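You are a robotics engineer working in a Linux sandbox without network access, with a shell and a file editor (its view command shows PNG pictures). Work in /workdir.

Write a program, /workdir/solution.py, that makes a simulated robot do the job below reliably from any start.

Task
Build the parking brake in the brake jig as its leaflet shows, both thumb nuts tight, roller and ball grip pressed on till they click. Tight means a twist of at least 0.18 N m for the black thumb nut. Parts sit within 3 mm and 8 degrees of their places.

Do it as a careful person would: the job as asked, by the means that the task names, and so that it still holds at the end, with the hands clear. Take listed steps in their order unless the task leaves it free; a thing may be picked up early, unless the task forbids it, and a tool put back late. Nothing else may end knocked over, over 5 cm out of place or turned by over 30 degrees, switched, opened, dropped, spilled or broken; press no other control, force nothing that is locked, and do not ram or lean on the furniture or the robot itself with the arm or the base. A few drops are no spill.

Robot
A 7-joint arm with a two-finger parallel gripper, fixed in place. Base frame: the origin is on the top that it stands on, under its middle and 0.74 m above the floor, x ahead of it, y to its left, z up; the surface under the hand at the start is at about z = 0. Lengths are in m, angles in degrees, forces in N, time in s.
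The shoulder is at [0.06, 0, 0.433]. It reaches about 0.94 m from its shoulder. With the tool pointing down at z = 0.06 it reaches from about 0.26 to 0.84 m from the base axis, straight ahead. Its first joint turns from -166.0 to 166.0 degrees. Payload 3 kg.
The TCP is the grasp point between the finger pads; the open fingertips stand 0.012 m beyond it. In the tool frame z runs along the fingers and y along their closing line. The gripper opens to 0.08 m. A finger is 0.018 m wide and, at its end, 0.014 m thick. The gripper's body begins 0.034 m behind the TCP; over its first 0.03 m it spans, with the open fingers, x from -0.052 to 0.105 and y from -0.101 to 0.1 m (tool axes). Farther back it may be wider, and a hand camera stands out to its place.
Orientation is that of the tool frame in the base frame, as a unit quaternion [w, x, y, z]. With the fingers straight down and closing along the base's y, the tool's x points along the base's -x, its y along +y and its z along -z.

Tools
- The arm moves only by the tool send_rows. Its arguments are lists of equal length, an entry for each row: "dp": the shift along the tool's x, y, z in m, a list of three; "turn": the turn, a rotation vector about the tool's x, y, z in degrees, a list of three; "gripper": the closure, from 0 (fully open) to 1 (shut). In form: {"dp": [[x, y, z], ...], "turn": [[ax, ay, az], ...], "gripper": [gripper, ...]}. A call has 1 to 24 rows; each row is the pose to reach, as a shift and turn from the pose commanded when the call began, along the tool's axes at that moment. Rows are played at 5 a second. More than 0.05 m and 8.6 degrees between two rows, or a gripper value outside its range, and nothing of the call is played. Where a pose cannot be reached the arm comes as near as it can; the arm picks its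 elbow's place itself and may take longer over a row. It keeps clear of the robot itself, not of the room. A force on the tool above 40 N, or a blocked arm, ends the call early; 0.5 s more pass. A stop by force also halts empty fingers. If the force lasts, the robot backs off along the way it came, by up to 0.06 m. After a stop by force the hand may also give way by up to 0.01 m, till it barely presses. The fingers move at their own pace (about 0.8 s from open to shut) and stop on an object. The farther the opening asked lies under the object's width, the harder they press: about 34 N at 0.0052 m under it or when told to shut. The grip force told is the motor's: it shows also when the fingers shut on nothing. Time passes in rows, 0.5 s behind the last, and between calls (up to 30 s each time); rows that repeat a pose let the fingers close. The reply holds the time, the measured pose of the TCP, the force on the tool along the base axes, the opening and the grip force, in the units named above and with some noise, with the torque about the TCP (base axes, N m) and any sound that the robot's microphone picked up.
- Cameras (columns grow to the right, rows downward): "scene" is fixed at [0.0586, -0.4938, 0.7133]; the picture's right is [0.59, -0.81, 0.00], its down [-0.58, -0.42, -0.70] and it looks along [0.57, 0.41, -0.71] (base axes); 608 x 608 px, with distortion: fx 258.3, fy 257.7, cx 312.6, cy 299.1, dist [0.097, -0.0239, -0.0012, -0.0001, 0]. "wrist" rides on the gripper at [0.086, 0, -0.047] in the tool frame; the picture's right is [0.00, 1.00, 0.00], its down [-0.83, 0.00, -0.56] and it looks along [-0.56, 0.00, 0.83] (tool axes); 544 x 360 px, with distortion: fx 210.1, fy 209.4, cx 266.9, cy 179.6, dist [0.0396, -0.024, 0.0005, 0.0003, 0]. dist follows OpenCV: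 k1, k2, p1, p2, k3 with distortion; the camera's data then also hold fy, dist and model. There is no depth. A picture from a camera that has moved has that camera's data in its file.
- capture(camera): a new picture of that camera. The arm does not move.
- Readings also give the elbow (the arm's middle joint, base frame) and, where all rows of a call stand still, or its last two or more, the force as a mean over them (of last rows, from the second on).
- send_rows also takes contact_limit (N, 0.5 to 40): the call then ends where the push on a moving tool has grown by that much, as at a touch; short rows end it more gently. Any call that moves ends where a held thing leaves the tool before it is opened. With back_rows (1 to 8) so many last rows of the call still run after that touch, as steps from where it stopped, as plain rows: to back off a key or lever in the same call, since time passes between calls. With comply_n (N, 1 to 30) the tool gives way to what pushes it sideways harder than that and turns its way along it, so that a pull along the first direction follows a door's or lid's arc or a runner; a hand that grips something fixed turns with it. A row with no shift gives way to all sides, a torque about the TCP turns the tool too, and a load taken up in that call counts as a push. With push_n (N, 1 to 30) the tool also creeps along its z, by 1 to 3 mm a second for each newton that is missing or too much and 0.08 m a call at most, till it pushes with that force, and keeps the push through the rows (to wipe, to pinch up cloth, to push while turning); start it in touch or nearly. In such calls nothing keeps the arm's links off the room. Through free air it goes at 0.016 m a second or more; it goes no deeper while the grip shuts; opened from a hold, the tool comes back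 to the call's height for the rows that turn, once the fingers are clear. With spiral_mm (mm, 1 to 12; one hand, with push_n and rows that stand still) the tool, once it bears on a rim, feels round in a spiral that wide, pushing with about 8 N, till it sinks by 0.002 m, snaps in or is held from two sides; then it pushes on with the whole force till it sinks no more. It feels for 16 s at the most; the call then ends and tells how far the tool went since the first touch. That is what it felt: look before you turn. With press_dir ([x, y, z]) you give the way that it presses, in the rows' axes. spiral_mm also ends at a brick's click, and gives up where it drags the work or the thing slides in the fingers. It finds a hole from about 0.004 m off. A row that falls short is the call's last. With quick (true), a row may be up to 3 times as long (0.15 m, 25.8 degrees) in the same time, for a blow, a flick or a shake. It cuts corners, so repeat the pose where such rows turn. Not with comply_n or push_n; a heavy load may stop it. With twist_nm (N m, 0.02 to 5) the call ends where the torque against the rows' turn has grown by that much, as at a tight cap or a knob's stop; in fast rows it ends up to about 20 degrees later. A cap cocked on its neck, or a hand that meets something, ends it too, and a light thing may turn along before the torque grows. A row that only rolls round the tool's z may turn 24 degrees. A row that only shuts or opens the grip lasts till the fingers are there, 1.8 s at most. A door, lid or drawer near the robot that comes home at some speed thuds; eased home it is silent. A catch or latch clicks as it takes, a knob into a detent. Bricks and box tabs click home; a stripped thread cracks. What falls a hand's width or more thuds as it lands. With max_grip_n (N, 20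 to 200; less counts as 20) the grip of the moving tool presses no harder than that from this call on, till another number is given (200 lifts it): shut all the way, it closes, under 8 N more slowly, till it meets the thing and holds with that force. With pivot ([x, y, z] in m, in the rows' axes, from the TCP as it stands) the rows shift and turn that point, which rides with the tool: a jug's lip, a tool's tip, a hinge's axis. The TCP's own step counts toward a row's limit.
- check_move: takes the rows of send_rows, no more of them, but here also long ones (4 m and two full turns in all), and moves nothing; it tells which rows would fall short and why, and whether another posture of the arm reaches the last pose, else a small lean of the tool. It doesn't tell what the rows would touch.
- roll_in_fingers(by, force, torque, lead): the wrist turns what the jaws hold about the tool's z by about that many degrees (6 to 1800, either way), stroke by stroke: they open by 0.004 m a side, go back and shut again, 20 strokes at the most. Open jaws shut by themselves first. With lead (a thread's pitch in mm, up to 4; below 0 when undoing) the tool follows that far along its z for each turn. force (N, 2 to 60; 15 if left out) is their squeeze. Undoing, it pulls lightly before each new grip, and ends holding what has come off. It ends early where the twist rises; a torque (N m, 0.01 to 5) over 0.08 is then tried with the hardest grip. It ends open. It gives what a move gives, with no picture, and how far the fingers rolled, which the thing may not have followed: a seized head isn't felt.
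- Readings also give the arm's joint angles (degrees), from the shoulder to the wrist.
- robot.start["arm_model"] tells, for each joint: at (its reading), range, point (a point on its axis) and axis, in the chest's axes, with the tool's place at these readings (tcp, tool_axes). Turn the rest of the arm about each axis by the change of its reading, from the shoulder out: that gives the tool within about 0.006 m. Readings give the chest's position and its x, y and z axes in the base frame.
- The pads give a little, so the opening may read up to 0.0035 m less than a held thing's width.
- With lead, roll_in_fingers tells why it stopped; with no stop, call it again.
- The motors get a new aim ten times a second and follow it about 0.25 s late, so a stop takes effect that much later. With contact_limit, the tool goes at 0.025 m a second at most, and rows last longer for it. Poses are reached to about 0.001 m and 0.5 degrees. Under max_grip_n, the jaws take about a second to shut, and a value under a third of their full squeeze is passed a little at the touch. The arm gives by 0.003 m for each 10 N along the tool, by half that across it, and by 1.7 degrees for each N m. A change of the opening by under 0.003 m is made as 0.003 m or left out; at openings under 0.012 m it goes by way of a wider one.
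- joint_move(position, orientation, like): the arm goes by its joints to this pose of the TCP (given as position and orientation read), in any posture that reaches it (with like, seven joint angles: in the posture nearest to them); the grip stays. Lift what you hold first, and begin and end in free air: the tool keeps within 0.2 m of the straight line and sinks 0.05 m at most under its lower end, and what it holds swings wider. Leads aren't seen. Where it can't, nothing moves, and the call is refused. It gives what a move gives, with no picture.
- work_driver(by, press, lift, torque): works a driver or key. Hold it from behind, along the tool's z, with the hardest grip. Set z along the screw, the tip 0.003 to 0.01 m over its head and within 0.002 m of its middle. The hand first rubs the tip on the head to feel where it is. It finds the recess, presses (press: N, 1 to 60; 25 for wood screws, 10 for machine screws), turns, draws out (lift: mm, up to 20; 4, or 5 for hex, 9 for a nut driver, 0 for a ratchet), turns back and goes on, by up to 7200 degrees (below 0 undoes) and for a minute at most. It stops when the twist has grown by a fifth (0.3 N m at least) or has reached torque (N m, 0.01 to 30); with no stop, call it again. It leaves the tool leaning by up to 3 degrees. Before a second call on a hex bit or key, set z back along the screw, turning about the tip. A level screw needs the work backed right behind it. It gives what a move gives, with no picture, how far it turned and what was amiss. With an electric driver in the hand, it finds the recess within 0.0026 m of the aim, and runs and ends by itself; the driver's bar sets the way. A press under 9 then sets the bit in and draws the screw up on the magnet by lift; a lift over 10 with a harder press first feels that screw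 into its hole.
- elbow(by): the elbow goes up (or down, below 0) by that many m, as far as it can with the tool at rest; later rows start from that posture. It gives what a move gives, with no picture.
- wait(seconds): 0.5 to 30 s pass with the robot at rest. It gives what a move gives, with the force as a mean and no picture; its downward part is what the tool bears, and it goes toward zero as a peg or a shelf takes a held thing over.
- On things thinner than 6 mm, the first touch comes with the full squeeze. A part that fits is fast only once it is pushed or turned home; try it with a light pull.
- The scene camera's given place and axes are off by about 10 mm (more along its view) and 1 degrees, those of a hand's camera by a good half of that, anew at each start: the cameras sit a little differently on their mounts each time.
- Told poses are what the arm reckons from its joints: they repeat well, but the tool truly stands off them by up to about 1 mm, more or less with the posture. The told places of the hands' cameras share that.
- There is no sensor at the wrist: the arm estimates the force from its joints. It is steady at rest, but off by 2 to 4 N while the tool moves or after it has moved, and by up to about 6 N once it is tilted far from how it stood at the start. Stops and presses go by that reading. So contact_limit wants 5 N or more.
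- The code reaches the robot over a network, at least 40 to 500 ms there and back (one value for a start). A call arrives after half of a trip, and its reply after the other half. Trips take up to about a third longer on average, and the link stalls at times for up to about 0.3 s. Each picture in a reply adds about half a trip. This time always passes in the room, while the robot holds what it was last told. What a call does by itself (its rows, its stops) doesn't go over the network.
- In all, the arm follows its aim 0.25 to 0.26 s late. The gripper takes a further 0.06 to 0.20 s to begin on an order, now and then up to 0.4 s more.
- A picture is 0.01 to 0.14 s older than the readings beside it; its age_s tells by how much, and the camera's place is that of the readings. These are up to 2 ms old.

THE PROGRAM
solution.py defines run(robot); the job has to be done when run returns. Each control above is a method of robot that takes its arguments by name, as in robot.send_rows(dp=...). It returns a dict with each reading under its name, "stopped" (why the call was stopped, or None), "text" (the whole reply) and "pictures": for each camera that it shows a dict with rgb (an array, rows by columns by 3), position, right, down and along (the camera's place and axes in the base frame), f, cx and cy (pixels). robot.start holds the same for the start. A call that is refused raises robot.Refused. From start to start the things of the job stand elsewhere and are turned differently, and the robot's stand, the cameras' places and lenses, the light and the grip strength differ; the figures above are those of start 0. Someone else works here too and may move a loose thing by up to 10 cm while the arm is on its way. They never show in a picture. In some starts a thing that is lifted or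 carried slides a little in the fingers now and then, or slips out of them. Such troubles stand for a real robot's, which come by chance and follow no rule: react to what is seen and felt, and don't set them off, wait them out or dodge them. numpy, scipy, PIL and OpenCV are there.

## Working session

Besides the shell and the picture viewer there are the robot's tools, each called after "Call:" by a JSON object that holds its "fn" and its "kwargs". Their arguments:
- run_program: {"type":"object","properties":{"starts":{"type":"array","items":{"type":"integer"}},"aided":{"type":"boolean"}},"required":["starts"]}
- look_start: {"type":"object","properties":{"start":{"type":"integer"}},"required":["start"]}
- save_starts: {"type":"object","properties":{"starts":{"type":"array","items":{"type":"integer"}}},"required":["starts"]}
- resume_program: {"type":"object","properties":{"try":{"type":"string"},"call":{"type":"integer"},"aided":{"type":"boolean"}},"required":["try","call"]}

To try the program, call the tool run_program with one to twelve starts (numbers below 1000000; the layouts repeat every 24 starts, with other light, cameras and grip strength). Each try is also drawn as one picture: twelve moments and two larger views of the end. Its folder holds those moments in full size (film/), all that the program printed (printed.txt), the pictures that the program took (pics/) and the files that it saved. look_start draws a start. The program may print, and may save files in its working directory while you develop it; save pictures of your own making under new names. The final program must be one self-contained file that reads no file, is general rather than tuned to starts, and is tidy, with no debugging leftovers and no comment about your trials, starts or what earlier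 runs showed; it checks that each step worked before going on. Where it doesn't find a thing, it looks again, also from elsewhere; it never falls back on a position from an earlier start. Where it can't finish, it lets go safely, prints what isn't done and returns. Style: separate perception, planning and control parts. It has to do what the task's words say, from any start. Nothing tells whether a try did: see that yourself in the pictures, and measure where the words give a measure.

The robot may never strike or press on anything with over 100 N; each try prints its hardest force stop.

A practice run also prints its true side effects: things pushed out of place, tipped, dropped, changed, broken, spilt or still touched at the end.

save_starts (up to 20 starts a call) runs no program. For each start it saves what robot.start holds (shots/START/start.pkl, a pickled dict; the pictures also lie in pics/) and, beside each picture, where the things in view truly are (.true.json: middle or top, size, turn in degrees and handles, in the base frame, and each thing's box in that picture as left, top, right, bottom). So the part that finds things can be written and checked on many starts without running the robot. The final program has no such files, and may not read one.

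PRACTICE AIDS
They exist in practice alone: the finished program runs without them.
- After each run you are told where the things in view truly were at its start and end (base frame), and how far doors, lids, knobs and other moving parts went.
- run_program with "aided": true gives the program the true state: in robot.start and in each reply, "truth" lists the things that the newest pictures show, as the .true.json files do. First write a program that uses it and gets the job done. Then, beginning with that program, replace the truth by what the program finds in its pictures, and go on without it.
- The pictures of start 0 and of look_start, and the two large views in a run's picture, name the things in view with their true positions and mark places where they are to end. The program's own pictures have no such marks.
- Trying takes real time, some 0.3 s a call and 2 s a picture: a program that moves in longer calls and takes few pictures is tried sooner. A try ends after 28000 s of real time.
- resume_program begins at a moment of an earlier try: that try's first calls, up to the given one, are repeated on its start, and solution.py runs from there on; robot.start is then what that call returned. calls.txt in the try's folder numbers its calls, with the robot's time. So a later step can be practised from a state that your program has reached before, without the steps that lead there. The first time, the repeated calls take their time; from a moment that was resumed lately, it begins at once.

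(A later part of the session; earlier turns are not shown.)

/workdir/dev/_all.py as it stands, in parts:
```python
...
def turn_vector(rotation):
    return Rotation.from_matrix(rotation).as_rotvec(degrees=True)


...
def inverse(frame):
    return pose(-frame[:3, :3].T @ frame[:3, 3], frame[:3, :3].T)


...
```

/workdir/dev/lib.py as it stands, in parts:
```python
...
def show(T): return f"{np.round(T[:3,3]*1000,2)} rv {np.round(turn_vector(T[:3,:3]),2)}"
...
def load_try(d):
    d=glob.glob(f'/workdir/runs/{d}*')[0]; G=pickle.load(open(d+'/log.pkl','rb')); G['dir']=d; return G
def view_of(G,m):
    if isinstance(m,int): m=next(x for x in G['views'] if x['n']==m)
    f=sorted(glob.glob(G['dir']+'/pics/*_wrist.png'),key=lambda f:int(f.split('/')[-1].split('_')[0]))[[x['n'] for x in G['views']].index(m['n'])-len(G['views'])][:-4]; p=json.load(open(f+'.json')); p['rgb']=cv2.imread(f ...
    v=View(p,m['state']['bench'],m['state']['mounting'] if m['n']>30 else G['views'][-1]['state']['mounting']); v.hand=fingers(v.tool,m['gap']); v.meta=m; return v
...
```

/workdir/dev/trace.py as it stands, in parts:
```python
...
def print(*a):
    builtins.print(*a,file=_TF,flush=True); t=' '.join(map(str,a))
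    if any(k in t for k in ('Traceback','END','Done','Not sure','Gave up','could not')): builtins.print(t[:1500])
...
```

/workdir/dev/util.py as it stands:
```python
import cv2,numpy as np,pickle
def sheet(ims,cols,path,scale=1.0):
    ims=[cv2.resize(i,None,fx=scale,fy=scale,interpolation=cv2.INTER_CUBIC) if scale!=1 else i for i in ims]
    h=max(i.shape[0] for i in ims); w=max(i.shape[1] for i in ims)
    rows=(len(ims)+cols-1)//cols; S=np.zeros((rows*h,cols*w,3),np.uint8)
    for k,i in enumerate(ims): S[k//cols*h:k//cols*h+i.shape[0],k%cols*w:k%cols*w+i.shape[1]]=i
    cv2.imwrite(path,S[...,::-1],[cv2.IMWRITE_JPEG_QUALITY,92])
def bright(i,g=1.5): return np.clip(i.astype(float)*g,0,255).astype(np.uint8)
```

```bash
cd /workdir; cat src/f1_eyes.py; grep -n "CAMERA" src/*.py | head -30
```

```text
# ======================================================================================================================
# Control: moving about and looking
# ======================================================================================================================

class Station:
    """The robot at its bench: it moves about safely and keeps the world up to date from its pictures."""
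    BENCH = (-0.52, 0.47), (-0.4, 0.32)
    CLOSE = (0.18, 0.21, 0.25), (30, 40, 20, 5, 52)
    SURE, DOUBTFUL = 0.38, 0.17

    def __init__(self, robot):
        self.arm, self.pilot, self.world = Arm(robot), Pilot(robot.start), World()
        self.bench, self.mounting, self.spots = None, np.eye(4), None
        self.held, self.held_at = None, None

    def room(self, *without, floor=0.0):
        return Room(self.world.shapes(without + (self.held,)), floor)

    def go(self, joints, room=None):
        """Takes the arm to a posture; tells whether there was a free way."""
        arm, room, load = self.arm, room or self.room(), self.held and (self.held.body, self.held_at)
        for longest in (0.9, 0.3):
            way = self.pilot.route(room, arm.joints, joints, arm.gap, load)
            try:
                for goal in way or ():
                    count = int(np.ceil(max(self.pilot.travel(arm.joints, goal) / longest, 1)))
                    for posture in np.linspace(arm.joints, goal, count + 1)[1:]:
                        arm.swing(self.pilot.kinematics.tool(posture), posture)
                return way is not None
            except Refusal:
                self.back_off()
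        return False

    def back_off(self):
        """Takes the hand up a little, and towards the middle of the arm's reach."""
        outward = self.arm.aim[:3, 3] * (1, 1, 0)
        for step in (0.03 * EZ, np.clip(0.5 - np.linalg.norm(outward), -0.04, 0.04) * unit(outward)):
            self.arm.line(shifted(self.arm.aim, step), 4 * MM, contact_limit=12)

    def view(self):
        self.arm.rest()
        picture = self.arm.picture()
        if self.bench is None:
            self.bench = bench_colour(picture['rgb'])
        view = View(picture, self.bench, self.mounting)
        view.hand = fingers(view.tool, self.arm.gap)
        return view

    def look(self, target, distances, leans, count=1, earlier=(), subject=None, side=None):
        """Up to count views of the target, from directions well apart or else from the side given. Where there is
        a subject, it has to show."""
        room, views = self.room(floor=0.06), []
        joints, eyes, costs = self.pilot.viewpoints(room, target, distances, leans, self.arm.gap)
        if len(joints) < 3 * count:
            joints, eyes, costs = self.pilot.viewpoints(room, target, distances + (distances[-1] + 0.04,),
                                                        leans + (46, 60), self.arm.gap)
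        room = self.room(floor=np.clip(self.arm.aim[2, 3] - 0.03, 0, 0.06))
        if side is not None:
            costs += 40 * (1 - unit(eyes - target) @ side)
        points = target[None] if subject is None else apply(subject.pose, subject.kind.inside[:20])
        for body, frame in self.world.shapes([subject] + (self.world.parts if subject is None else [])):
            for k, eye in enumerate(eyes):
                local = apply(inverse(frame), points), apply(inverse(frame), eye)
                if (subject or body in (STAND, FIXTURES, LEAFLET)) and body.may_block(*local):
                    costs[k] += 5 * body.blocks(*local).mean()
        for _ in range(count + 5):
            if len(views) == count or not np.any(costs < np.inf):
                break
            alike = sum(np.maximum(0, 1 - np.linalg.norm(unit(eyes - target) - unit(view.eye - target), axis=1) / 0.9)
                        for view in [*earlier, *views])
            best = np.argmin(costs + 0.5 * self.pilot.travel(joints, self.arm.joints) + 10 * alike)
            costs[best] = np.inf
            if self.go(joints[best], room):
                views.append(self.view())
        return views

    def find_jig(self):
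        """Finds the jig from high above, then measures it and the hand camera's seat from closer by."""
        world = self.world
        for bearing in (13, -25, 50, -60, 90):
            views = self.look(turn(EZ, bearing) @ (0.43, 0, 0), (0.52,), (0, 8, -8))
            score, frame = find_flat(world.jig.kind, views, (), flat_pose(0, 0, 0, bearing), (0.15, 0.75), (-0.5, 0.5),
                                     (-180, 180), 25000) if views else (0, None)
            if score > 0.45:
                break
        else:
            raise Trouble('the jig was not found')
        world.jig.pose = frame
        world.leaflet.pose = frame @ flat_pose(-0.04, 0.17, 0)
        views += self.look(frame[:3, 3], (0.24, 0.3), (30, 40, 20), 4)
        views += self.look(frame[:3, 3], (0.22, 0.28), (10, 0), 2, views)
        seen_at = [find_flat(world.jig.kind, [view], (), frame, (-0.025, 0.025), (-0.025, 0.025), (-3, 3), 300)[1]
                   for view in views]
        world.jig.pose, self.mounting = calibrate(views, frame, self.mounting, (6, 6, 4, 4, 3, 3, 2, 2, 1.5, 1, 1, 1), seen_at)
        return views

    def survey(self):
        """Views that cover the whole bench round the jig."""
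        stops = [(x, y) for y, xs in ((0.13, (-0.36, -0.18, 0, 0.18, 0.36)), (-0.03, (0.36, 0.18, -0.18, -0.36)),
                                      (-0.19, (-0.3, -0.1, 0.1, 0.3))) for x in xs]
        return [view for x, y in stops
                for view in self.look(apply(self.world.jig.pose, (x, y, 0.01)), (0.28, 0.33), (10, 25, 0, 35))]

    def take_stock(self):
        """Finds the jig, the leaflet, the boards and the parts."""
        world = self.world
        views = self.find_jig()[1:] + self.survey()
        near = [view for view in views if np.linalg.norm(view.eye - world.jig.centre) < 0.45]
        world.jig.pose, self.mounting = calibrate(near, world.jig.pose, self.mounting, (2, 1.5, 1, 1, 1))
        for view in views:
            view.pose = view.told @ self.mounting
        self.find_flat(world.leaflet, views, world.jig.pose, (-0.2, 0.12), (0.15, 0.36), (-15, 15))
        for board, xs in zip(world.boards, ((-0.38, -0.15), (0.15, 0.34))):
            self.find_flat(board, views, world.jig.pose, xs, (-0.2, 0.15), (-45, 45))
        self.spots = bare_bench(views, world.jig.pose)
        for part in world.parts:
            self.find(part, views, world.jig.pose, *self.BENCH)
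        return True

    def find_flat(self, thing, views, frame, xs, ys, yaws):
        known = self.world.shapes([thing])
        score, found = find_flat(thing.kind, views, known, frame, xs, ys, yaws, 1200)
        if score > 0.35:
            thing.pose = Fit([(thing.body, found)], views, known, FLAT_SLACK).pose

    def close_ups(self, point, views):
        """So many more views of the point that three show it from close by."""
        around = point + 0.02 * np.array([EX, -EX, EY, -EY])
        close = [view for view in views if np.linalg.norm(view.eye - point) < 0.215 and view.sees(around).all()]
        return self.look(point, *self.CLOSE, max(1, 3 - len(close)), close)

    def find(self, part, views, frame, xs, ys):
        """Seeks a part in a region of the frame's plane, adding close views of the likely places to those given."""
        part.pose, known = None, self.world.shapes([part])
        seeds = [seed for _, seed in find_seeds(part.kind, views, known, frame, xs, ys, 3)]
        if part.name == 'collar' and self.world.boards[1].pose is not None:
            seeds += [point_on(self.world.boards[1], -67.5, y, 23) for y in (-33, -89)]
        guesses, best = [PoseSearch(part.kind, views, known, seed).best() for seed in seeds], None
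        for guess in sorted(filter(None, guesses), key=lambda sighting: -sighting.score)[:3]:
            if guess.score > (0.5 * best.score if best else 0.03) and not (best and best.score > self.SURE):
                centre = apply(guess.pose, part.body.centre)
                views += self.close_ups(centre, views)
                sighting = PoseSearch(part.kind, views, known, centre).best(guess.pose)
                best = max(filter(None, (best, sighting)), key=lambda sighting: sighting.score, default=None)
        return self.accept(part, best)

    def accept(self, part, sighting):
        if sighting is None or sighting.score < self.DOUBTFUL:
            return False
        part.pose = max(sighting.pose @ np.array(part.kind.flips), key=lambda frame: frame[2, 2])
        return True

    def find_again(self, part, near=None):
        """Seeks a part that is not where it was: round that place first, then all over the bench."""
        part.pose = None
        if near is not None:
            views = self.look(near * (1, 1, 0), (0.27, 0.32), (20, 30, 10), 4)
            for board in self.world.boards:
                if board.pose is not None and np.linalg.norm(board.centre - near) < 0.2:
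                    self.find_flat(board, views, board.pose, (-0.12, 0.12), (-0.12, 0.12), (-35, 35))
            if self.find(part, views, flat_pose(*near[:2], 0), (-0.17, 0.17), (-0.17, 0.17)):
                return
        self.find(part, self.survey() + self.look(self.world.jig.centre, (0.26,), (25, 10), 3), self.world.jig.pose, *self.BENCH)

    def inspect(self, part):
        """Looks closely at a loose part and what lies round it, and seeks what has gone."""
        for _ in range(3):
            if part.pose is None:
                break
            views, centre = self.look(part.centre, *self.CLOSE, 3, subject=part), part.centre
            gone = [other for other in self.world.loose() if other is not part
                    and np.linalg.norm(other.centre - centre) < 0.18 and has_gone(other, views, self.world.shapes([other]))]
            there = self.accept(part, PoseSearch(part.kind, views, self.world.shapes([part] + gone), centre).confirm(part.pose))
            if there and part.name == 'roller':
                self.tell_ends(part, views)
            for other in gone + ([] if there else [part]):
                self.find_again(other, other.centre)
            if there:
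                return
        raise Trouble(f'the {part.name} was not found')

    def tell_ends(self, roller, views):
        """Turns the roller's pose round if its bore opens at what was taken for its top."""
        known = self.world.shapes([roller])
        for end, side in enumerate((-roller.pose[:3, 2], roller.pose[:3, 2])):
            if side[2] > -0.3 and bore_signs(roller.pose, views, known)[end] is None:
                views += self.look(roller.centre, (0.19, 0.22), (55, 45, 20), subject=roller, side=side)
        foot, top = (0.12 if sign is None else sign for sign in bore_signs(roller.pose, views, known))
        if top > foot:
            roller.pose = roller.pose @ nudged(np.eye(4), np.r_[0, 0, 0, np.pi * EX], ROLLER.centre)

    def follow(self, views, others, disturbed=False):
        """Notes from views of the jig where the built parts sit; gives the last view's motion (see register)."""
        motions = [register(view, self.world.assembly(), others) for view in views]
        follow_assembly(self.world, views, others, disturbed)
        return motions[-1]
src/b1_shapes.py:52:CAMERA = pose((0.0857, 0, -0.0477), turn(EY, -34.2) @ turn(EZ, 90))
src/c1_views.py:43:        self.pose, self.tool = self.told @ mounting, self.told @ inverse(CAMERA)
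src/d2_room.py:170:        aim = CAMERA[:3, :3] @ unit((0, -0.12, 1))
src/d2_room.py:174:        tools = np.array([pose(eye - rotation @ CAMERA[:3, 3], rotation) for eye, rotation in zip(eyes, axes)])
src/d3_grips.py:157:        aside = (reach.tool[:3, 3] - apply(top, CAMERA[:3, 3])) * (1, 1, 0)
```

```bash
cd /workdir; cat src/c1_views.py
```

```text
# ======================================================================================================================
# Perception: pictures, colours and edges
# ======================================================================================================================

def ramp(value, none, full):
    return np.clip((value - none) / (full - none), 0, 1)


def bench_colour(rgb):
    """The colour of the blue-grey bench, against which all other colours are judged."""
    pixels = cv2.GaussianBlur(rgb.astype(np.float32), (0, 0), 1.5)[::2, ::2].reshape(-1, 3) + 4
    blueness = np.log(pixels[:, 2] / pixels[:, 0])
    plain = (np.abs(np.log(pixels[:, 1] ** 2 / (pixels[:, 0] * pixels[:, 2]))) < 0.25) & (pixels[:, 1] > 35)
    counts, edges = np.histogram(blueness[plain], 120, (-0.3, 0.9))
    counts = np.convolve(counts, np.ones(5), 'same')
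    bluest = np.flatnonzero(counts > 0.25 * counts.max())[-1]
    peak = edges[max(0, bluest - 8) + counts[max(0, bluest - 8):].argmax()]
    return np.median(pixels[plain & (np.abs(blueness - peak) < 0.04)], 0)


# How much a pixel looks like each material, from its blueness, greenness and lightness (logarithms; bench = 0).
MATERIALS = {
    'bench': lambda b, g, v: ramp(np.abs(b), 0.16, 0.08) * ramp(np.abs(g), 0.12, 0.06),
    'wood': lambda b, g, v: ramp(np.abs(b + 0.7), 0.3, 0.16) * ramp(np.abs(g - 0.05), 0.14, 0.08),
    'green': lambda b, g, v: ramp(g, 0.07, 0.15) * ramp(np.abs(b + 0.13), 0.4, 0.25),
    'blue': lambda b, g, v: ramp(b, 0.15, 0.4) * ramp(g, 0.25, 0.1),
    'red': lambda b, g, v: ramp(g - 0.1 * b, -0.03, -0.15) * ramp(b, -0.4, -0.7),
    'orange': lambda b, g, v: ramp(b, -0.9, -1.2) * ramp(g - 0.1 * b, -0.15, -0.03),
    'black': lambda b, g, v: ramp(np.abs(b + 0.25) - 0.4 * ramp(v, -0.8, -1.7), 0.24, 0.13)
    * ramp(g - 0.2 * ramp(v, -1.6, -2.6), 0.13, 0.06) * ramp(v, 0.3, -0.2),
    'grey': lambda b, g, v: ramp(np.abs(b + 0.29), 0.23, 0.13) * ramp(np.abs(g), 0.12, 0.06) * ramp(v, -1.1, -0.7)}


class View:
    """One picture with its camera."""

    def __init__(self, picture, bench, mounting=np.eye(4)):
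        self.rgb, self.bench = picture['rgb'], bench
        axes = Rotation.from_matrix(np.c_[picture['right'], picture['down'], picture['along']]).as_matrix()
        self.told = pose(picture['position'], axes)
        self.pose, self.tool = self.told @ mounting, self.told @ inverse(CAMERA)
        self.focal = np.array([picture['f'], picture['fy']])
        self.centre = np.array([picture['cx'], picture['cy']]) - 0.5
        self.distortion = np.array(picture['dist'], float)
        self.image = cv2.GaussianBlur(self.rgb.astype(np.float32), (0, 0), 0.6)
        self.hand = []
        self._likeness = {}

    @property
    def eye(self):
        return self.pose[:3, 3]

    def likeness(self, material, pixels=None):
        """From 0 to 1: how much the picture, or a grid of its pixels, looks like the material."""
        if material not in self._likeness:
            logs = np.log((self.image + 4) / self.bench.astype(np.float32))
            blueness, greenness = logs[..., 2] - logs[..., 0], logs[..., 1] - (logs[..., 0] + logs[..., 2]) / 2
            self._likeness[material] = (255 * MATERIALS[material](blueness, greenness, logs.mean(2))).astype(np.uint8)
        return (self._likeness[material] if pixels is None else sample(self._likeness[material], pixels)) / np.float32(255)

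    def project(self, points):
        """Pixels of points, and which of them lie inside the picture."""
        local = apply(inverse(self.pose), points)
        flat = local[..., :2] / np.maximum(local[..., 2:], 5 * MM)
        x, y = flat[..., 0], flat[..., 1]
        k1, k2, p1, p2, k3 = self.distortion
        r2 = np.minimum(x * x + y * y, 3.0)
        bent = flat * (1 + r2 * (k1 + r2 * (k2 + r2 * k3)))[..., None]
        bent += np.stack([2 * p1 * x * y + p2 * (r2 + 2 * x * x), p1 * (r2 + 2 * y * y) + 2 * p2 * x * y], -1)
        pixels = bent * self.focal + self.centre
        size = np.array(self.rgb.shape[1::-1])
        return pixels, (local[..., 2] > 0.02) & np.all((pixels > 3) & (pixels < size - 4), -1)

    def pixel_rates(self, points):
        """How the pixels of points move with them (n x 2 x 3)."""
        local = apply(inverse(self.pose), points)
        rates = self.pose[:3, :2].T[None] - (local[:, :2] / local[:, 2:])[:, :, None] * self.pose[:3, 2]
        return rates * (self.focal / local[:, 2:])[:, :, None]

    def sees(self, points, others=()):
        """Which points lie in the picture and are hidden neither by the fingers nor by the other things."""
        shown = self.project(points)[1]
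        for body, frame in itertools.chain(self.hand, others):
            back = inverse(frame)
            if shown.any() and body.may_block(apply(back, points), apply(back, self.eye)):
                shown[shown] = ~body.blocks(apply(back, points[shown]), apply(back, self.eye))
        return shown


def sample(image, pixels):
    """Image values at a grid of pixels."""
    return cv2.remap(image, pixels.astype(np.float32), None, cv2.INTER_LINEAR, borderMode=cv2.BORDER_REPLICATE)


class Outline:
    """The edges that a body shows in one view, to be matched with the picture's edges."""

    def __init__(self, view, body, frame, others=(), most=400):
        index, contour, outward, stride = body.outline(apply(inverse(frame), view.eye), frame[2, :3], most)
        shown = view.sees(apply(frame, body.edge_points[index]), others)
        self.shown = body.edge_lengths[index] @ shown / body.edge_lengths[index].sum()
        self.view, self.contour, self.outward, index = view, contour[shown], outward[shown], index[shown]
        self.points, self.tangents = body.edge_points[index], body.edge_tangents[index]
        self.materials, self.rim = body.edge_material[index], body.edge_is_rim[index]
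        self.lengths = body.edge_lengths[index] * stride

    def match(self, frame, reach):
        """Per sample: its place, its pixel rate across the edge, the offset to the edge seen, a weight, its length."""
        if not len(self.points):
            return np.zeros((0, 3)), np.zeros((0, 3)), np.zeros(0), np.zeros(0), np.zeros(0)
        view, points = self.view, apply(frame, self.points)
        pixels, rates = view.project(points)[0], view.pixel_rates(points)
        along = np.einsum('nij,nj->ni', rates, self.tangents @ frame[:3, :3].T)
        lengths, along = np.linalg.norm(along, axis=1) * self.lengths, unit(along)
        across = np.c_[along[:, 1], -along[:, 0]]
        across *= np.where(np.einsum('ni,nij,nj->n', across, rates, self.outward @ frame[:3, :3].T) < 0, -1, 1)[:, None]
        steps = np.arange(-np.ceil(5 * reach) - 4, np.ceil(5 * reach) + 7) * 0.5
        grid = pixels[:, None] + steps[:, None] * across[:, None]
        colours = sample(view.image, grid + 0.6 * along[:, None]) + sample(view.image, grid - 0.6 * along[:, None])
        contrast = np.linalg.norm(colours[:, 2:] - colours[:, :-2], axis=2)[:, 2:-4] * (50 / view.bench[1])
        likeness = np.zeros(grid.shape[:2], np.float32)
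        for material in set(self.materials):
            rows = self.materials == material
            likeness[rows] = view.likeness(material, grid[rows])
        inside, outside, steps = likeness[:, :-8], likeness[:, 8:], steps[3:-5]
        fits = np.where(self.contour[:, None], inside * (1 - 0.7 * outside), 0.35 * np.maximum(inside, outside)) + 0.02
        before, middle, after = contrast[:, :-2], contrast[:, 1:-1], contrast[:, 2:]
        strength = ((middle > before) & (middle >= after)) * fits[:, 1:-1] * middle ** 2 / (middle ** 2 + 7 ** 2)
        best = np.arange(len(points)), (strength * np.exp(-0.5 * (steps[1:-1] / reach) ** 2)).argmax(1)
        bend = np.minimum(before[best] - 2 * middle[best] + after[best], -1e-6)
        offsets = steps[1:-1][best[1]] + np.clip(0.25 * (before[best] - after[best]) / bend, -0.3, 0.3)
        weights = lengths * strength[best] / (1 + (offsets / (0.8 * reach)) ** 2)
        return points, np.einsum('ni,nij->nj', across, rates), offsets, weights, lengths


def motion_rates(points, rates, centre):
    """How the samples' offsets change with a shift of their body and its turn about centre."""
    return np.c_[rates, np.cross(points - centre, rates)]


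class Fit:
    """The rigid motion that lays the edges of a group of (body, pose) on the pictures' edges.

    slack tells how far the group may shift along the axes and turn about them (m, radians), and play how far each
    view may be off sideways. Outlines may also swell by a fraction of a pixel, so that a thing's apparent size doesn't
    count for more than it can. share is the part of the edges that the pictures bear out, and shown the number
    of whole outlines that this rests on."""

    def __init__(self, group, views, others=(), slack=(0.01,) * 3 + (0.4,) * 3, reaches=(3, 2, 2, 1.5, 1, 1),
                 axes=np.eye(3), centre=None, play=0.7 * MM, most=300):
        self.group, self.views, self.others, self.most = group, views, list(others), most
        self.centre = apply(group[0][1], group[0][0].centre) if centre is None else centre
        basis = np.eye(7 + 2 * len(views))
        basis[:3, :3] = basis[3:6, 3:6] = axes
        self.stiffness = basis @ np.diag(1 / np.square([*slack, 0.15] + [play, play] * len(views))) @ basis.T
        self.motion, self.moved, self.outlines, self.drawn_at = np.eye(4), np.zeros(len(basis)), [], None
        for reach in reaches:
            self._step(reach)
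        self.pose = self.motion @ group[0][1]
        sums = sum((np.array([weights.sum(), lengths @ np.where(outline.contour, 1, 0.35), outline.shown / len(group)])
                    for _, outline, (*_, weights, lengths) in self._matches(1.2)), np.zeros(3))
        self.share, self.shown = sums[0] / max(sums[1], 1e-9), sums[2]

    def _matches(self, reach):
        now = self.motion @ pose(self.centre)
        if self.drawn_at is None or apart(now, self.drawn_at)[0] > 2 * MM or apart(now, self.drawn_at)[1] > 2:
            things, self.drawn_at = [(body, self.motion @ frame) for body, frame in self.group], now
            self.outlines = [[Outline(view, *thing, things[:k] + things[k + 1:] + self.others, self.most)
                              for k, thing in enumerate(things)] for view in self.views]
        for k, view in enumerate(self.views):
            own = slice(7 + 2 * k, 9 + 2 * k)
            motion = shifted(self.motion, view.pose[:3, :2] @ self.moved[own])
            for outline, (_, frame) in zip(self.outlines[k], self.group):
                yield own, outline, outline.match(motion @ frame, reach)

    def _step(self, reach):
        centre = apply(self.motion, self.centre)
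        normal, pull = self.stiffness.copy(), -self.stiffness @ self.moved
        for own, outline, (points, rates, offsets, weights, _) in self._matches(reach):
            jacobian = np.zeros((len(points), len(pull)))
            jacobian[:, :7] = np.c_[motion_rates(points, rates, centre), outline.contour | outline.rim]
            jacobian[:, own] = rates @ outline.view.pose[:3, :2]
            normal += jacobian.T @ (jacobian * weights[:, None]) / reach
            pull += jacobian.T @ (weights * (offsets - jacobian[:, 6] * self.moved[6])) / reach
        step = np.linalg.solve(normal, pull)
        self.motion, self.moved = nudged(self.motion, step[:6], centre), self.moved + step


def calibrate(views, jig, mounting, reaches, seen_at=()):
    """The jig's pose and the true seat of the hand camera (as a change of its told pose), from views of the jig.
    seen_at may tell roughly where each view by itself puts the jig."""
    count, moved = len(views), np.zeros(12 + 6 * len(views))
    jig = flat_pose(*jig[:2, 3], 0, yaw_of(jig))
    for k, frame in enumerate(seen_at):
        moved[12 + 6 * k:15 + 6 * k] = jig[:3, 3] - frame[:3, 3]
    for reach in reaches:
        play = np.array([0.3 * MM] * 3 + [0.0005] * 3) * (1 if reach < 1.6 else 3 * reach)
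        slack = np.r_[[0.008] * 3, [0.02] * 3, 0.02, 0.02, 0.15 * MM, 0.0005, 0.0005, 0.2, np.tile(play, count)]
        normal, pull = np.diag(slack ** -2), -moved * slack ** -2
        for k, view in enumerate(views):
            own = slice(12 + 6 * k, 18 + 6 * k)
            view.pose = nudged(view.told @ mounting, moved[own], jig[:3, 3])
            points, rates, offsets, weights, _ = Outline(view, JIG, jig).match(jig, reach)
            jacobian = np.zeros((len(points), len(moved)))
            jacobian[:, :6] = -motion_rates(points, rates, view.eye) @ np.kron(np.eye(2), view.pose[:3, :3])
            jacobian[:, 6:12] = motion_rates(points, rates, jig[:3, 3])
            jacobian[:, own] = -jacobian[:, 6:12]
            normal += jacobian.T @ (jacobian * weights[:, None])
            pull += jacobian.T @ (weights * offsets)
        step = np.linalg.solve(normal, pull)
        moved += step
        mounting, jig = mounting @ nudged(np.eye(4), step[:6], np.zeros(3)), nudged(jig, step[6:12], jig[:3, 3])
    for view in views:
        view.pose = view.told @ mounting
    return jig, mounting
```

```bash
cd /workdir/dev; cat > t51.py <<'E'
from lib import *
for r in sorted(glob.glob('/workdir/runs/02[23]_*')):
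    r=r.split('/')[-1]
    try: G=load_try(r)
    except Exception as e: print(r,'-'); continue
    D=[]
    for m in G['views'][::6]:
        v=view_of(G,m); T=inverse(m['tool'])@v.tool; D.append(np.r_[T[:3,3]*1000,turn_vector(T[:3,:3])])
    D=np.array(D); M=G['views'][-1]['state']['mounting']
    print(r,D.mean(0),D.std(0),'| mount',show(M))
E
OMP_NUM_THREADS=1 python3 t51.py; sed -n 80,120p lib.py; cat ../start0/pics/000_wrist.json
```

```text
022_start100 -
022_start101 [ 0.15  0.06 -0.04 -0.01 -0.02  0.01] [0.41 0.22 0.19 0.05 0.05 0.04] | mount [-1.28 -0.87  5.36] rv [ 0.76 -0.19 -0.3 ]
022_start102 [ 0.04 -0.03  0.01  0.   -0.02  0.02] [0.39 0.36 0.18 0.06 0.05 0.05] | mount [-2.36  1.04  8.57] rv [ 0.23 -0.07  0.88]
022_start103 [ 0.31  0.07  0.03  0.03 -0.03 -0.04] [0.42 0.24 0.18 0.07 0.08 0.04] | mount [ 5.65 -5.32  6.  ] rv [ 0.24 -0.36 -0.21]
022_start104 [ 0.07 -0.08 -0.05  0.   -0.01  0.  ] [0.44 0.5  0.18 0.04 0.05 0.05] | mount [-2.19  0.56 -1.65] rv [ 0.54  0.21 -0.13]
022_start105 [ 0.01 -0.12 -0.14 -0.03 -0.01  0.09] [0.39 0.4  0.18 0.06 0.05 0.04] | mount [-0.05 -2.89  0.16] rv [-0.31  0.48  0.11]
022_start106 -
022_start107 [-0.03  0.08  0.04  0.02 -0.01 -0.02] [0.22 0.26 0.17 0.07 0.07 0.05] | mount [-1.   -3.33  0.11] rv [-0.34  0.05  0.2 ]
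022_start96 -
022_start97 -
022_start98 -
022_start99 [ 0.09 -0.11  0.07  0.01 -0.02 -0.  ] [0.27 0.27 0.16 0.07 0.07 0.05] | mount [-4.78  3.71 13.78] rv [-0.37  0.4   0.11]
023_start111 [ 0.1   0.07  0.   -0.01 -0.02 -0.  ] [0.3  0.43 0.18 0.05 0.05 0.05] | mount [-4.36  0.21 -6.61] rv [-0.34 -0.07  0.4 ]
023_start113 [ 0.    0.02 -0.07 -0.01 -0.02 -0.  ] [0.33 0.39 0.17 0.05 0.05 0.04] | mount [-2.18 -2.27  2.31] rv [ 0.85  0.44 -0.1 ]
023_start115 [-1.71 -0.02  4.73  0.03 -0.01  0.  ] [0.35 0.26 0.2  0.06 0.06 0.05] | mount [  1.41   7.74 -18.85] rv [-0.18  0.38  0.  ]
023_start119 [ 0.07  0.04  0.01  0.06 -0.03  0.01] [0.23 0.2  0.28 0.1  0.12 0.06] | mount [ 0.77  3.23 -3.02] rv [-0.7   0.07 -0.06]
023_start127 [ 0.04  0.02 -0.1   0.   -0.02 -0.04] [0.37 0.4  0.15 0.05 0.05 0.04] | mount [2.11 5.01 1.69] rv [-0.02  0.15  0.17]
023_start129 [-0.02 -0.07 -0.01  0.   -0.   -0.02] [0.44 0.46 0.18 0.04 0.05 0.04] | mount [1.72 4.   2.04] rv [0.5  0.04 0.12]
023_start130 [ 0.02  0.05 -0.04 -0.01 -0.02 -0.02] [0.31 0.34 0.21 0.09 0.09 0.05] | mount [-3.29  1.49  1.03] rv [ 0.31 -0.5  -0.4 ]
    J,X,b,n,L=pickle.load(open(sorted(glob.glob(f'/workdir/runs/*_start{s}/log.pkl'))[-1],'rb'))
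    vs=[View(l['pic'],b,X) for l in L]
    for v in vs: v.hand=fingers(v.told@inverse(CAMERA),.08)
    return J,vs,n,L

def fit_pose(body,frame,views,others=(),**o): return Fit([(body,frame)],views,others,**o).pose
def agreement(body,frame,views,others=()):
    f=Fit([(body,frame)],views,others,reaches=()); return f.share,f.shown
import json
def load_try(d):
    d=glob.glob(f'/workdir/runs/{d}*')[0]; G=pickle.load(open(d+'/log.pkl','rb')); G['dir']=d; return G
def view_of(G,m):
    if isinstance(m,int): m=next(x for x in G['views'] if x['n']==m)
    f=sorted(glob.glob(G['dir']+'/pics/*_wrist.png'),key=lambda f:int(f.split('/')[-1].split('_')[0]))[[x['n'] for x in G['views']].index(m['n'])-len(G['views'])][:-4]; p=json.load(open(f+'.json')); p['rgb']=cv2.imread(f+'.png')[...,::-1].copy()
    v=View(p,m['state']['bench'],m['state']['mounting'] if m['n']>30 else G['views'][-1]['state']['mounting']); v.hand=fingers(v.tool,m['gap']); v.meta=m; return v
def world_from(st):
    w=World()
    for t,p in zip([w.jig,w.leaflet]+w.boards+w.parts,st['poses']): t.pose=p[0] if isinstance(p,tuple) else p
    for seat,k in zip(w.seats,st.get('seats',())): seat.part=None if k is None else w.parts[k]
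    return w
{"position": [0.3317, 0.2663, 0.3988], "right": [0.0007, 1.0, -0.0008], "down": [0.8271, -0.0002, 0.562], "along": [0.562, -0.0011, -0.8271], "f": 210.1, "cx": 266.9, "cy": 179.6, "fy": 209.4, "dist": [0.0396, -0.024, 0.0005, 0.0003, 0], "model": "radial", "age_s": 0.042}
```

```bash
cd /workdir; sed -n 225,312p runs/023_start127/trace.txt | cut -c1-330; cat src/c4_checks.py
```

```text
    #710 roll_in_fingers {'by': 1388.668661877832, 'torque': 0.25, 'lead': 1.25} p[291.2 286.7  69. ] F[-0.3 -0.8  1.8] M[ 0.07 -0.18 -0.13] gap40.4 mean force: [-0.25, -0.76, 1.82] / fingers rolled: 900.0 / strokes: 6
    #711 roll_in_fingers {'by': 450.0, 'torque': 0.25, 'lead': 1.25} p[290.9 287.2  68.7] F[-1.9 -1.3  1.4] M[ 0.11 -0.32  0.08] gap39.8 mean force: [-2.03, -1.28, 1.38] / fingers rolled: 184.0 / strokes: 5 / stopped: the twist at the wrist rose to the torque asked for
    #712 roll_in_fingers {'by': 300, 'torque': 0.3, 'force': 60} p[290.7 287.7  68.8] F[-0.6 -1.1 -0.8] M[ 0.18 -0.35 -0.01] gap38.7 mean force: [-0.76, -1.02, -0.78] / fingers rolled: 2.0 / strokes: 2 / stopped: the twist at the wrist rose to the torque asked for
      view off [ 0.82 -0.28  1.93] rv[ 0.42 -0.44 -0.45] mount[-0.72  1.16]0.8 lever[0.5  0.26]0.3 shoe [0.37 0.36]-1.1
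    built thumb nut [0. 0. 0.] rv[0. 0. 0.] err[0.6  1.39 0.68] tilt 0/0
#719 t1437 cpu149 build_in thumb nut
    saw thumb nut score 0.58/0.42 [309.  43.  13.] err[ 0.53  0.03 -0.12] tilt 93/90
  #731 t1456 cpu151 take thumb nut thumb nut
    grip lean 20 ways 1 1 w 25.6 cost 27.7 q[ 18.  25. -20. 159. 125.  28. -42.]
    sight [-0.05 -0.   -0.02] err[ 0.48  0.02 -0.15] tilt 93/90
    #742 in hand share 0.56 moved [-0.08 -0.19  0.07] rv[ 0. -0. -0.] gap 24.8
  #742 t1476 cpu152 put_on thumb nut
  #742 t1476 cpu152 put_aside 
    #747 in hand share 0.42 moved [-0.05  0.09  0.26] rv[-0. -0.  0.] gap 24.8
    #749 send_rows {'contact_limit': 7} p[ 95.3 468.8  25.6] F[-0.8 -1.7  1.1] M[ 0.16 -0.14 -0.08] gap24.8 turn: [220.0, -190.0] / stopped in row 10: touch's line, as far along as the tool got
#751 t1498 cpu155 build_in thumb nut
    saw thumb nut score 0.81/0.73 [-181. -187.    8.] err[ 0.22 -0.19 -0.35] tilt 0/0
  #762 t1516 cpu157 take thumb nut thumb nut
    grip lean 0 ways 1 1 w 25.6 cost 0.3 q[ 79.  34.   0. 133.  -1.  12.  51.]
    sight [0.32 0.02 0.01] err[ 0.54 -0.17 -0.34] tilt 0/0
    #773 in hand share 0.57 moved [-0.01 -0.18 -0.67] rv[-0. -0. -0.] gap 24.9
  #773 t1537 cpu158 put_on thumb nut
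    #777 in hand share 0.35 moved [-0.01  0.01 -0.04] rv[ 0. -0. -0.] gap 24.9
      view off [-0.71  0.33  0.16] rv[ 0.23 -0.81 -0.21] mount[-0.09  1.85]0.5 lever[0.5  0.25]0.3 shoe [0.77 0.41]-1.0
    #780 in hand share 0.26 moved [-0.    0.    0.08] rv[ 0. -0. -0.] gap 24.9
      view off [-0.97  0.33  0.05] rv[ 0.03 -0.72 -0.16] mount[0.13 2.15]0.3 lever[0.5  0.26]0.3 shoe [1.12 0.59]-1.1
    #782 send_rows {'contact_limit': 7} p[290.1 231.7  76.1] F[-0.6  1.1 -2.2] M[-0.14 -0.13 -0.01] gap24.9 turn: [320.0, -320.0] / stopped in row 6: touch's line, as far along as the tool got
    slide_on True off [-0.16 -0.6   7.41] F[-0.6  1.1 -2.2]
  #782 t1550 cpu159 screw_on 
    #783 roll_in_fingers {'by': 1800.0, 'torque': 0.25, 'lead': 1.25} p[287.8 232.6  74.1] F[ 1.2 -1.2  0.7] M[0.09 0.01 0.02] gap39.8 mean force: [1.25, -0.78, -0.22] / fingers rolled: 1123.0 / strokes: 7
    #784 roll_in_fingers {'by': 1800.0, 'torque': 0.25, 'lead': 1.25} p[288.4 231.3  71.8] F[ 0.2 -1.7  0.7] M[ 0.34 -0.1   0.07] gap38.9 mean force: [0.35, -1.58, 0.77] / fingers rolled: 778.0 / strokes: 7
    #785 roll_in_fingers {'by': 1334.8971995901725, 'torque': 0.25, 'lead': 1.25} p[291.  232.5  72.5] F[ 0.4 -0.2  0.3] M[-0.06 -0.15  0.06] gap0.0 mean force: [0.43, -0.21, 0.26] / fingers rolled: 289.0 / strokes: 3 / stopped: the grip shut on nothing
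    #786 roll_in_fingers {'by': 1536.49719959017, 'torque': 0.25, 'lead': 1.25} p[291.  232.5  72.5] F[ 0.5 -0.1  0.3] M[-0.06 -0.14  0.04] gap0.0 mean force: [0.43, -0.2, 0.25] / fingers rolled: 0.0 / strokes: 0 / stopped: the jaws are shut, and hold nothing
    #787 roll_in_fingers {'by': 1536.49719959017, 'torque': 0.25, 'lead': 1.25} p[291.  232.5  72.5] F[ 0.5 -0.2  0.3] M[-0.07 -0.13  0.04] gap0.0 mean force: [0.46, -0.19, 0.25] / fingers rolled: 0.0 / strokes: 0 / stopped: the jaws are shut, and hold nothing
    #788 roll_in_fingers {'by': 1536.49719959017, 'torque': 0.25, 'lead': 1.25} p[291.  232.5  72.5] F[ 0.4 -0.2  0.2] M[-0.04 -0.13  0.05] gap0.0 mean force: [0.44, -0.19, 0.25] / fingers rolled: 0.0 / strokes: 0 / stopped: the jaws are shut, and hold nothing
    #789 roll_in_fingers {'by': 1536.49719959017, 'torque': 0.25, 'lead': 1.25} p[291.  232.5  72.5] F[ 0.4 -0.2  0.2] M[-0.05 -0.14  0.05] gap0.0 mean force: [0.44, -0.2, 0.23] / fingers rolled: 0.0 / strokes: 0 / stopped: the jaws are shut, and hold nothing
    #790 roll_in_fingers {'by': 1536.49719959017, 'torque': 0.25, 'lead': 1.25} p[291.  232.5  72.5] F[ 0.4 -0.2  0.2] M[-0.04 -0.15  0.03] gap0.0 mean force: [0.41, -0.21, 0.22] / fingers rolled: 0.0 / strokes: 0 / stopped: the jaws are shut, and hold nothing
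    #791 roll_in_fingers {'by': 1536.49719959017, 'torque': 0.25, 'lead': 1.25} p[291.  232.5  72.5] F[ 0.4 -0.2  0.2] M[-0.07 -0.15  0.04] gap0.0 mean force: [0.42, -0.22, 0.21] / fingers rolled: 0.0 / strokes: 0 / stopped: the jaws are shut, and hold nothing
    #792 roll_in_fingers {'by': 1536.49719959017, 'torque': 0.25, 'lead': 1.25} p[291.  232.5  72.5] F[ 0.5 -0.2  0.3] M[-0.06 -0.13  0.06] gap0.0 mean force: [0.41, -0.23, 0.24] / fingers rolled: 0.0 / strokes: 0 / stopped: the jaws are shut, and hold nothing
    #793 roll_in_fingers {'by': 1536.49719959017, 'torque': 0.25, 'lead': 1.25} p[291.  232.5  72.5] F[ 0.5 -0.2  0.3] M[-0.05 -0.14  0.05] gap0.0 mean force: [0.47, -0.22, 0.27] / fingers rolled: 0.0 / strokes: 0 / stopped: the jaws are shut, and hold nothing
    #794 roll_in_fingers {'by': 1536.49719959017, 'torque': 0.25, 'lead': 1.25} p[291.  232.5  72.5] F[ 0.5 -0.2  0.3] M[-0.02 -0.11  0.05] gap0.0 mean force: [0.47, -0.21, 0.29] / fingers rolled: 0.0 / strokes: 0 / stopped: the jaws are shut, and hold nothing
    #795 roll_in_fingers {'by': 1536.49719959017, 'torque': 0.25, 'lead': 1.25} p[291.  232.5  72.5] F[ 0.5 -0.3  0.3] M[-0.03 -0.14  0.01] gap0.0 mean force: [0.46, -0.26, 0.31] / fingers rolled: 0.0 / strokes: 0 / stopped: the jaws are shut, and hold nothing
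    #796 roll_in_fingers {'by': 1536.49719959017, 'torque': 0.25, 'lead': 1.25} p[291.  232.5  72.5] F[ 0.4 -0.3  0.3] M[-0.05 -0.11  0.04] gap0.0 mean force: [0.44, -0.26, 0.33] / fingers rolled: 0.0 / strokes: 0 / stopped: the jaws are shut, and hold nothing
    #797 roll_in_fingers {'by': 1536.49719959017, 'torque': 0.25, 'lead': 1.25} p[291.  232.5  72.5] F[ 0.5 -0.3  0.3] M[-0.04 -0.11  0.02] gap0.0 mean force: [0.45, -0.28, 0.32] / fingers rolled: 0.0 / strokes: 0 / stopped: the jaws are shut, and hold nothing
    #798 roll_in_fingers {'by': -1800, 'lead': -1.25, 'force': 40} p[291.  232.5  72.5] F[ 0.4 -0.3  0.3] M[-0.03 -0.12  0.02] gap0.0 mean force: [0.46, -0.29, 0.33] / fingers rolled: 0.0 / strokes: 0 / stopped: the jaws are shut, and hold nothing
Trying again: the thumb nut did not go onto its seat.
#800 t1742 cpu160 recover 
  #801 t1744 cpu160 find_again thumb nut
    saw thumb nut score 0.42/0.17 [-6. 24. 72.] err[ 0.89 -1.1   0.2 ] tilt 0/11
#817 t1776 cpu170 build_in thumb nut
    saw thumb nut score 0.38/0.15 [-7. 24. 70.] err[ 0.87 -0.09 -1.73] tilt 0/11
  #827 t1798 cpu173 take thumb nut thumb nut
    grip lean 0 ways 1 1 w 25.6 cost 0.3 q[  46.   16.    2.  157.   -4.    6. -125.]
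    sight [-1.83 -0.35  0.05] err[-0.96 -0.44 -1.68] tilt 0/11
    #837 in hand share 0.20 moved [ 0.01 -0.99 -2.01] rv[ 0. -0. -0.] gap 25.3
  #837 t1818 cpu175 put_on thumb nut
    #840 in hand share 0.21 moved [ 0.   -0.64 -0.11] rv[ 0. -0. -0.] gap 25.3
      view off [-0.11  0.14  0.4 ] rv[-0.06  0.05 -0.  ] mount[0.27 1.93]0.3 lever[0.5  0.27]0.3 shoe [1.   0.58]-1.3
    #843 in hand share 0.22 moved [0.   0.13 0.01] rv[ 0. -0.  0.] gap 25.0
      view off [-0.11  0.45  0.01] rv[-0.1   0.22  0.02] mount[0.6 1.7]0.4 lever[0.5  0.27]0.3 shoe [0.8  0.48]-1.5
    #845 send_rows {'contact_limit': 7} p[295.  232.7  81.9] F[ 0.9 -0.9 -3.4] M[ 0.08 -0.29 -0.01] gap24.8 turn: [230.0, -230.0] / stopped in row 5: touch's line, as far along as the tool got
    #847 send_rows {'contact_limit': 12} p[296.5 233.4  79.8] F[ 3.6 -0.8 -1.2] M[ 0.27 -0.47  0.  ] gap24.6 turn: [230.0, -230.0] / stopped in row 7: touch's line, as far along as the tool got
    #849 send_rows {'contact_limit': 12} p[297.1 231.9  79.1] F[ 5.6 -0.4 -1.8] M[ 0.26 -0.18 -0.05] gap24.6 turn: [230.0, -230.0] / stopped in row 7: touch's line, as far along as the tool got
    #851 send_rows {'contact_limit': 12} p[297.7 234.1  77.7] F[ 1.  -0.6 -2.3] M[ 0.   -0.25  0.11] gap24.6 turn: [230.0, -230.0] / stopped in row 6: touch's line, as far along as the tool got
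    #853 send_rows {'contact_limit': 12} p[298.3 234.3  77.5] F[ 1.6 -1.6 -1.1] M[0.14 0.01 0.07] gap24.6 turn: [230.0, -230.0] / stopped in row 6: touch's line, as far along as the tool got
    #855 send_rows {'contact_limit': 12} p[298.6 232.7  77. ] F[1.8 0.3 0. ] M[-0.05  0.04  0.07] gap24.6 turn: [230.0, -230.0] / stopped in row 6: touch's line, as far along as the tool got
    #857 send_rows {'contact_limit': 12} p[298.3 235.4  78. ] F[ 3.4 -3.7 -2.1] M[ 0.14 -0.13  0.3 ] gap24.6 turn: [230.0, -230.0] / stopped in row 5: touch's line, as far along as the tool got
    #859 send_rows {'contact_limit': 12} p[299.5 234.1  77.4] F[-0.2 -0.4 -3.3] M[-0.01 -0.33 -0.05] gap24.6 turn: [230.0, -230.0] / stopped in row 6: touch's line, as far along as the tool got
    #861 send_rows {'contact_limit': 12} p[297.7 234.   78. ] F[ 2.3  0.3 -2.1] M[ 0.05 -0.35 -0.06] gap24.6 turn: [230.0, -230.0] / stopped in row 4: touch's line, as far along as the tool got
    #863 send_rows {'contact_limit': 12} p[298.6 232.5  77.2] F[ 1.  -1.1 -1.4] M[ 0.24 -0.15  0.06] gap24.6 turn: [230.0, -230.0] / stopped in row 6: touch's line, as far along as the tool got
    #865 send_rows {'contact_limit': 12} p[298.5 236.1  78.1] F[ 0.9 -1.6 -3.8] M[ 0.29 -0.39  0.09] gap24.6 turn: [230.0, -230.0] / stopped in row 6: touch's line, as far along as the tool got
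    #867 send_rows {'contact_limit': 12} p[299.3 233.4  77.8] F[ 1.4 -0.2 -2.8] M[ 0.12 -0.24  0.05] gap24.4 turn: [230.0, -230.0] / stopped in row 5: touch's line, as far along as the tool got
    #869 send_rows {'contact_limit': 12} p[297.8 235.1  78. ] F[ 2.3 -0.3 -2.9] M[-0.05 -0.56  0.1 ] gap24.6 turn: [230.0, -230.0] / stopped in row 6: touch's line, as far along as the tool got
    #871 send_rows {'contact_limit': 12} p[298.  233.4  77.8] F[ 2.3  1.  -1.7] M[ 0.   -0.36  0.01] gap24.6 turn: [230.0, -230.0] / stopped in row 6: touch's line, as far along as the tool got
    #873 send_rows {'contact_limit': 12} p[299.7 235.3  77.7] F[ 2.1 -2.  -4. ] M[ 0.08 -0.37 -0.05] gap24.6 turn: [230.0, -230.0] / stopped in row 6: touch's line, as far along as the tool got
    slide_on False off [8.96 3.66 9.98] F[ 2.1 -2.  -4. ]
Trying again: the thumb nut did not go onto its seat.
#874 t1868 cpu176 recover 
#875 t1870 cpu176 build_in thumb nut
  #875 t1870 cpu176 put_on thumb nut
  #875 t1870 cpu176 put_aside 
    #878 in hand share 0.25 moved [0.02 1.29 1.4 ] rv[ 0. -0.  0.] gap 24.4
    #879 send_rows {'contact_limit': 9} p[ 85.4 459.1  54.7] F[ 0.1 -0.9 -2.3] M[ 0.29 -0.24 -0.1 ] gap24.4 turn: [200.0, -230.0] / stopped in row 7: touch's line, as far along as the tool got
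Trying again: something lies where the thumb nut was to be put down.
#880 t1878 cpu177 recover 
#881 t1881 cpu177 build_in thumb nut
  #881 t1881 cpu177 put_on thumb nut
  #881 t1881 cpu177 put_aside 


# ======================================================================================================================
# Perception: checks on things that are known already
# ======================================================================================================================

def has_gone(part, views, known):
    """Whether the views show the part's place, and nothing of its colour there."""
    points, shares = apply(part.pose, part.kind.inside), []
    for view in views:
        shown = view.sees(points, known)
        if shown.mean() > 0.6 and np.linalg.norm(view.eye - part.centre) < 0.36:
            shares.append(view.likeness(part.kind.material, view.project(points[shown])[0][None]).mean())
    return bool(shares) and max(shares) < 0.2


def bore_signs(frame, views, known):
    """For the roller's foot and its top: how much darker the end's middle is than its rim, or None if it isn't seen."""
    circle, signs = np.array([turn(EZ, angle) @ EX for angle in range(0, 360, 15)]), []
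    for height, outward in ((0, -frame[:3, 2]), (ROLLER.corners[:, 2].max(), frame[:3, 2])):
        middle, rim = (apply(frame, np.vstack([circle * r * MM + height * EZ for r in radii])) for radii in ((1, 2.5), (7.2, 8.6)))
        seen = [view for view in views if angle_between(view.eye - middle[0], outward) < 56
                and np.linalg.norm(view.eye - middle[0]) < 0.26 and view.sees(middle, known).all()]
        greys = [[np.median(sample(view.image.mean(2), view.project(points)[0][None])) + 2 for points in (rim, middle)]
                 for view in seen]
        signs.append(max(np.log(light / dark) for light, dark in greys) if greys else None)
    return signs


def bare_bench(views, jig):
    """Points in front of the jig round which the views show nothing but the bench."""
    cell = 0.01
    grid = np.stack(np.meshgrid(np.arange(-0.55, 0.5, cell), np.arange(-0.42, -0.07, cell)), -1)
    points = apply(jig, np.dstack([grid, np.zeros(grid.shape[:2])])) * (1, 1, 0)
    bare = np.pad(Evidence(views, 'bench')(points) > 0.5, 1).astype(np.uint8)
    room = cv2.distanceTransform(bare, cv2.DIST_L2, 3)[1:-1, 1:-1] * cell
    return points[(room > 0.035) & (grid[..., 1] > -0.33)]


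def register(view, things, others):
    """Corrects a view's pose by things that stand fast, the arm's reckoning being a little off. Gives the motion from
    where things are to where the arm reckons them."""
    motion = Fit([(thing.body, thing.pose) for thing in things], [view], others,
                 (1.5 * MM, 1.5 * MM, 0.8 * MM, 0.005, 0.005, 0.015), play=0.01 * MM).motion
    view.pose = inverse(motion) @ view.pose
    return motion


def seen_in_place(body, frame, views, others, play, yaws=(0,)):
    """The pose of a part that lies level and may have shifted by about play, or turned by one of the yaws."""
    fits = [Fit([(body, frame @ flat_pose(0, 0, 0, yaw))], views, others,
                (play, play, 1e-6, 1e-6, 1e-6, play / 0.04), play=0.2 * MM) for yaw in yaws]
    return max(fits, key=lambda fit: fit.share * (1.08 if fit is fits[0] else 1)).pose


def sits_at(kind, goal, views, others):
    """Whether the views show a part at its goal. A round one is on its pin or not at all: only its height is open."""
    slack = (0.05 * MM, 0.05 * MM, 3 * MM, 1e-4, 1e-4, 1e-4) if kind.round else (5 * MM,) * 3 + (0.2,) * 3
    fit = Fit([(kind.body, goal)], views, others, slack, play=0.2 * MM)
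    distance, angle = apart(fit.pose, goal)
    return fit.share * min(1, 2 * fit.shown) > 0.21 and distance < 2.8 * MM and angle < 6


def follow_assembly(world, views, others, disturbed):
    """Notes where the built parts sit now. The mount and its two arms have some play; the others ride on them."""
    seats = [seat for seat in world.seats if seat.part]
    for seat, offset in [(seat, inverse(seat.pose) @ seat.part.pose) for seat in seats]:
        part = seat.part
        part.pose = seat.pose @ offset
        if part.name in ('mount', 'lever', 'shoe arm'):
            rest = [(thing.body, thing.pose) for thing in world.assembly() if thing is not part] + others
            yaws = (0, -3, 3, 6, 9) if disturbed and part.name == 'mount' and len(seats) < 6 else (0,)
            part.pose = seen_in_place(part.body, part.pose, views, rest, (1 if disturbed else 0.4) * MM, yaws)


def seen_in_hand(kind, view, held_at):
    """The fit of a part between the fingers, and whether it has swung there. One view can't tell a slide along the
    fingers from one across them; it is taken for the first, as the part's weight pulls that way."""
    def best(slides, swings, slack, axes):
        starts = [view.tool @ nudged(held_at, np.r_[0, 0, slide * MM, 0, swing, 0], 0.003 * EZ)
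                  for slide in slides for swing in swings]
        return max((Fit([(kind.body, start)], [view], (), slack, axes=view.tool[:3, :3] @ axes,
                        centre=apply(view.tool, 0.003 * EZ), play=0.01 * MM) for start in starts), key=lambda fit: fit.share)

    def outdoes(fit, other):
        ways = np.array([turn(EZ, angle)[:2, 0] for angle in range(0, 360, 15)]).T
        extents = [(view.project(apply(frame, kind.body.corners))[0] @ ways).max(0) for frame in (fit.pose, other.pose)]
        return fit.share > 1.15 * other.share + 0.02 and np.abs(extents[0] - extents[1]).max() > 3

    tight = (0.1 * MM, 0.5 * MM, 1.5 * MM) + (0.1 * kind.body.radius,) * 3
    stayed, slid = (best(slides, [0], tight, np.eye(3)) for slides in ([0], (-3, -1.5, 1.5, 3, 6, 9)))
    swung = best((-2, 0, 2, 5), (-0.25, -0.08, 0.08, 0.25), (0.3 * MM, 1 * MM, 3 * MM, 0.02, 0.08, 0.02), turn(EY, 34))
    straight = slid if outdoes(slid, stayed) else stayed
    if outdoes(swung, straight) and (not kind.round or apart(swung.pose, straight.pose)[1] > 8):
        return swung, True
    return straight, False
```

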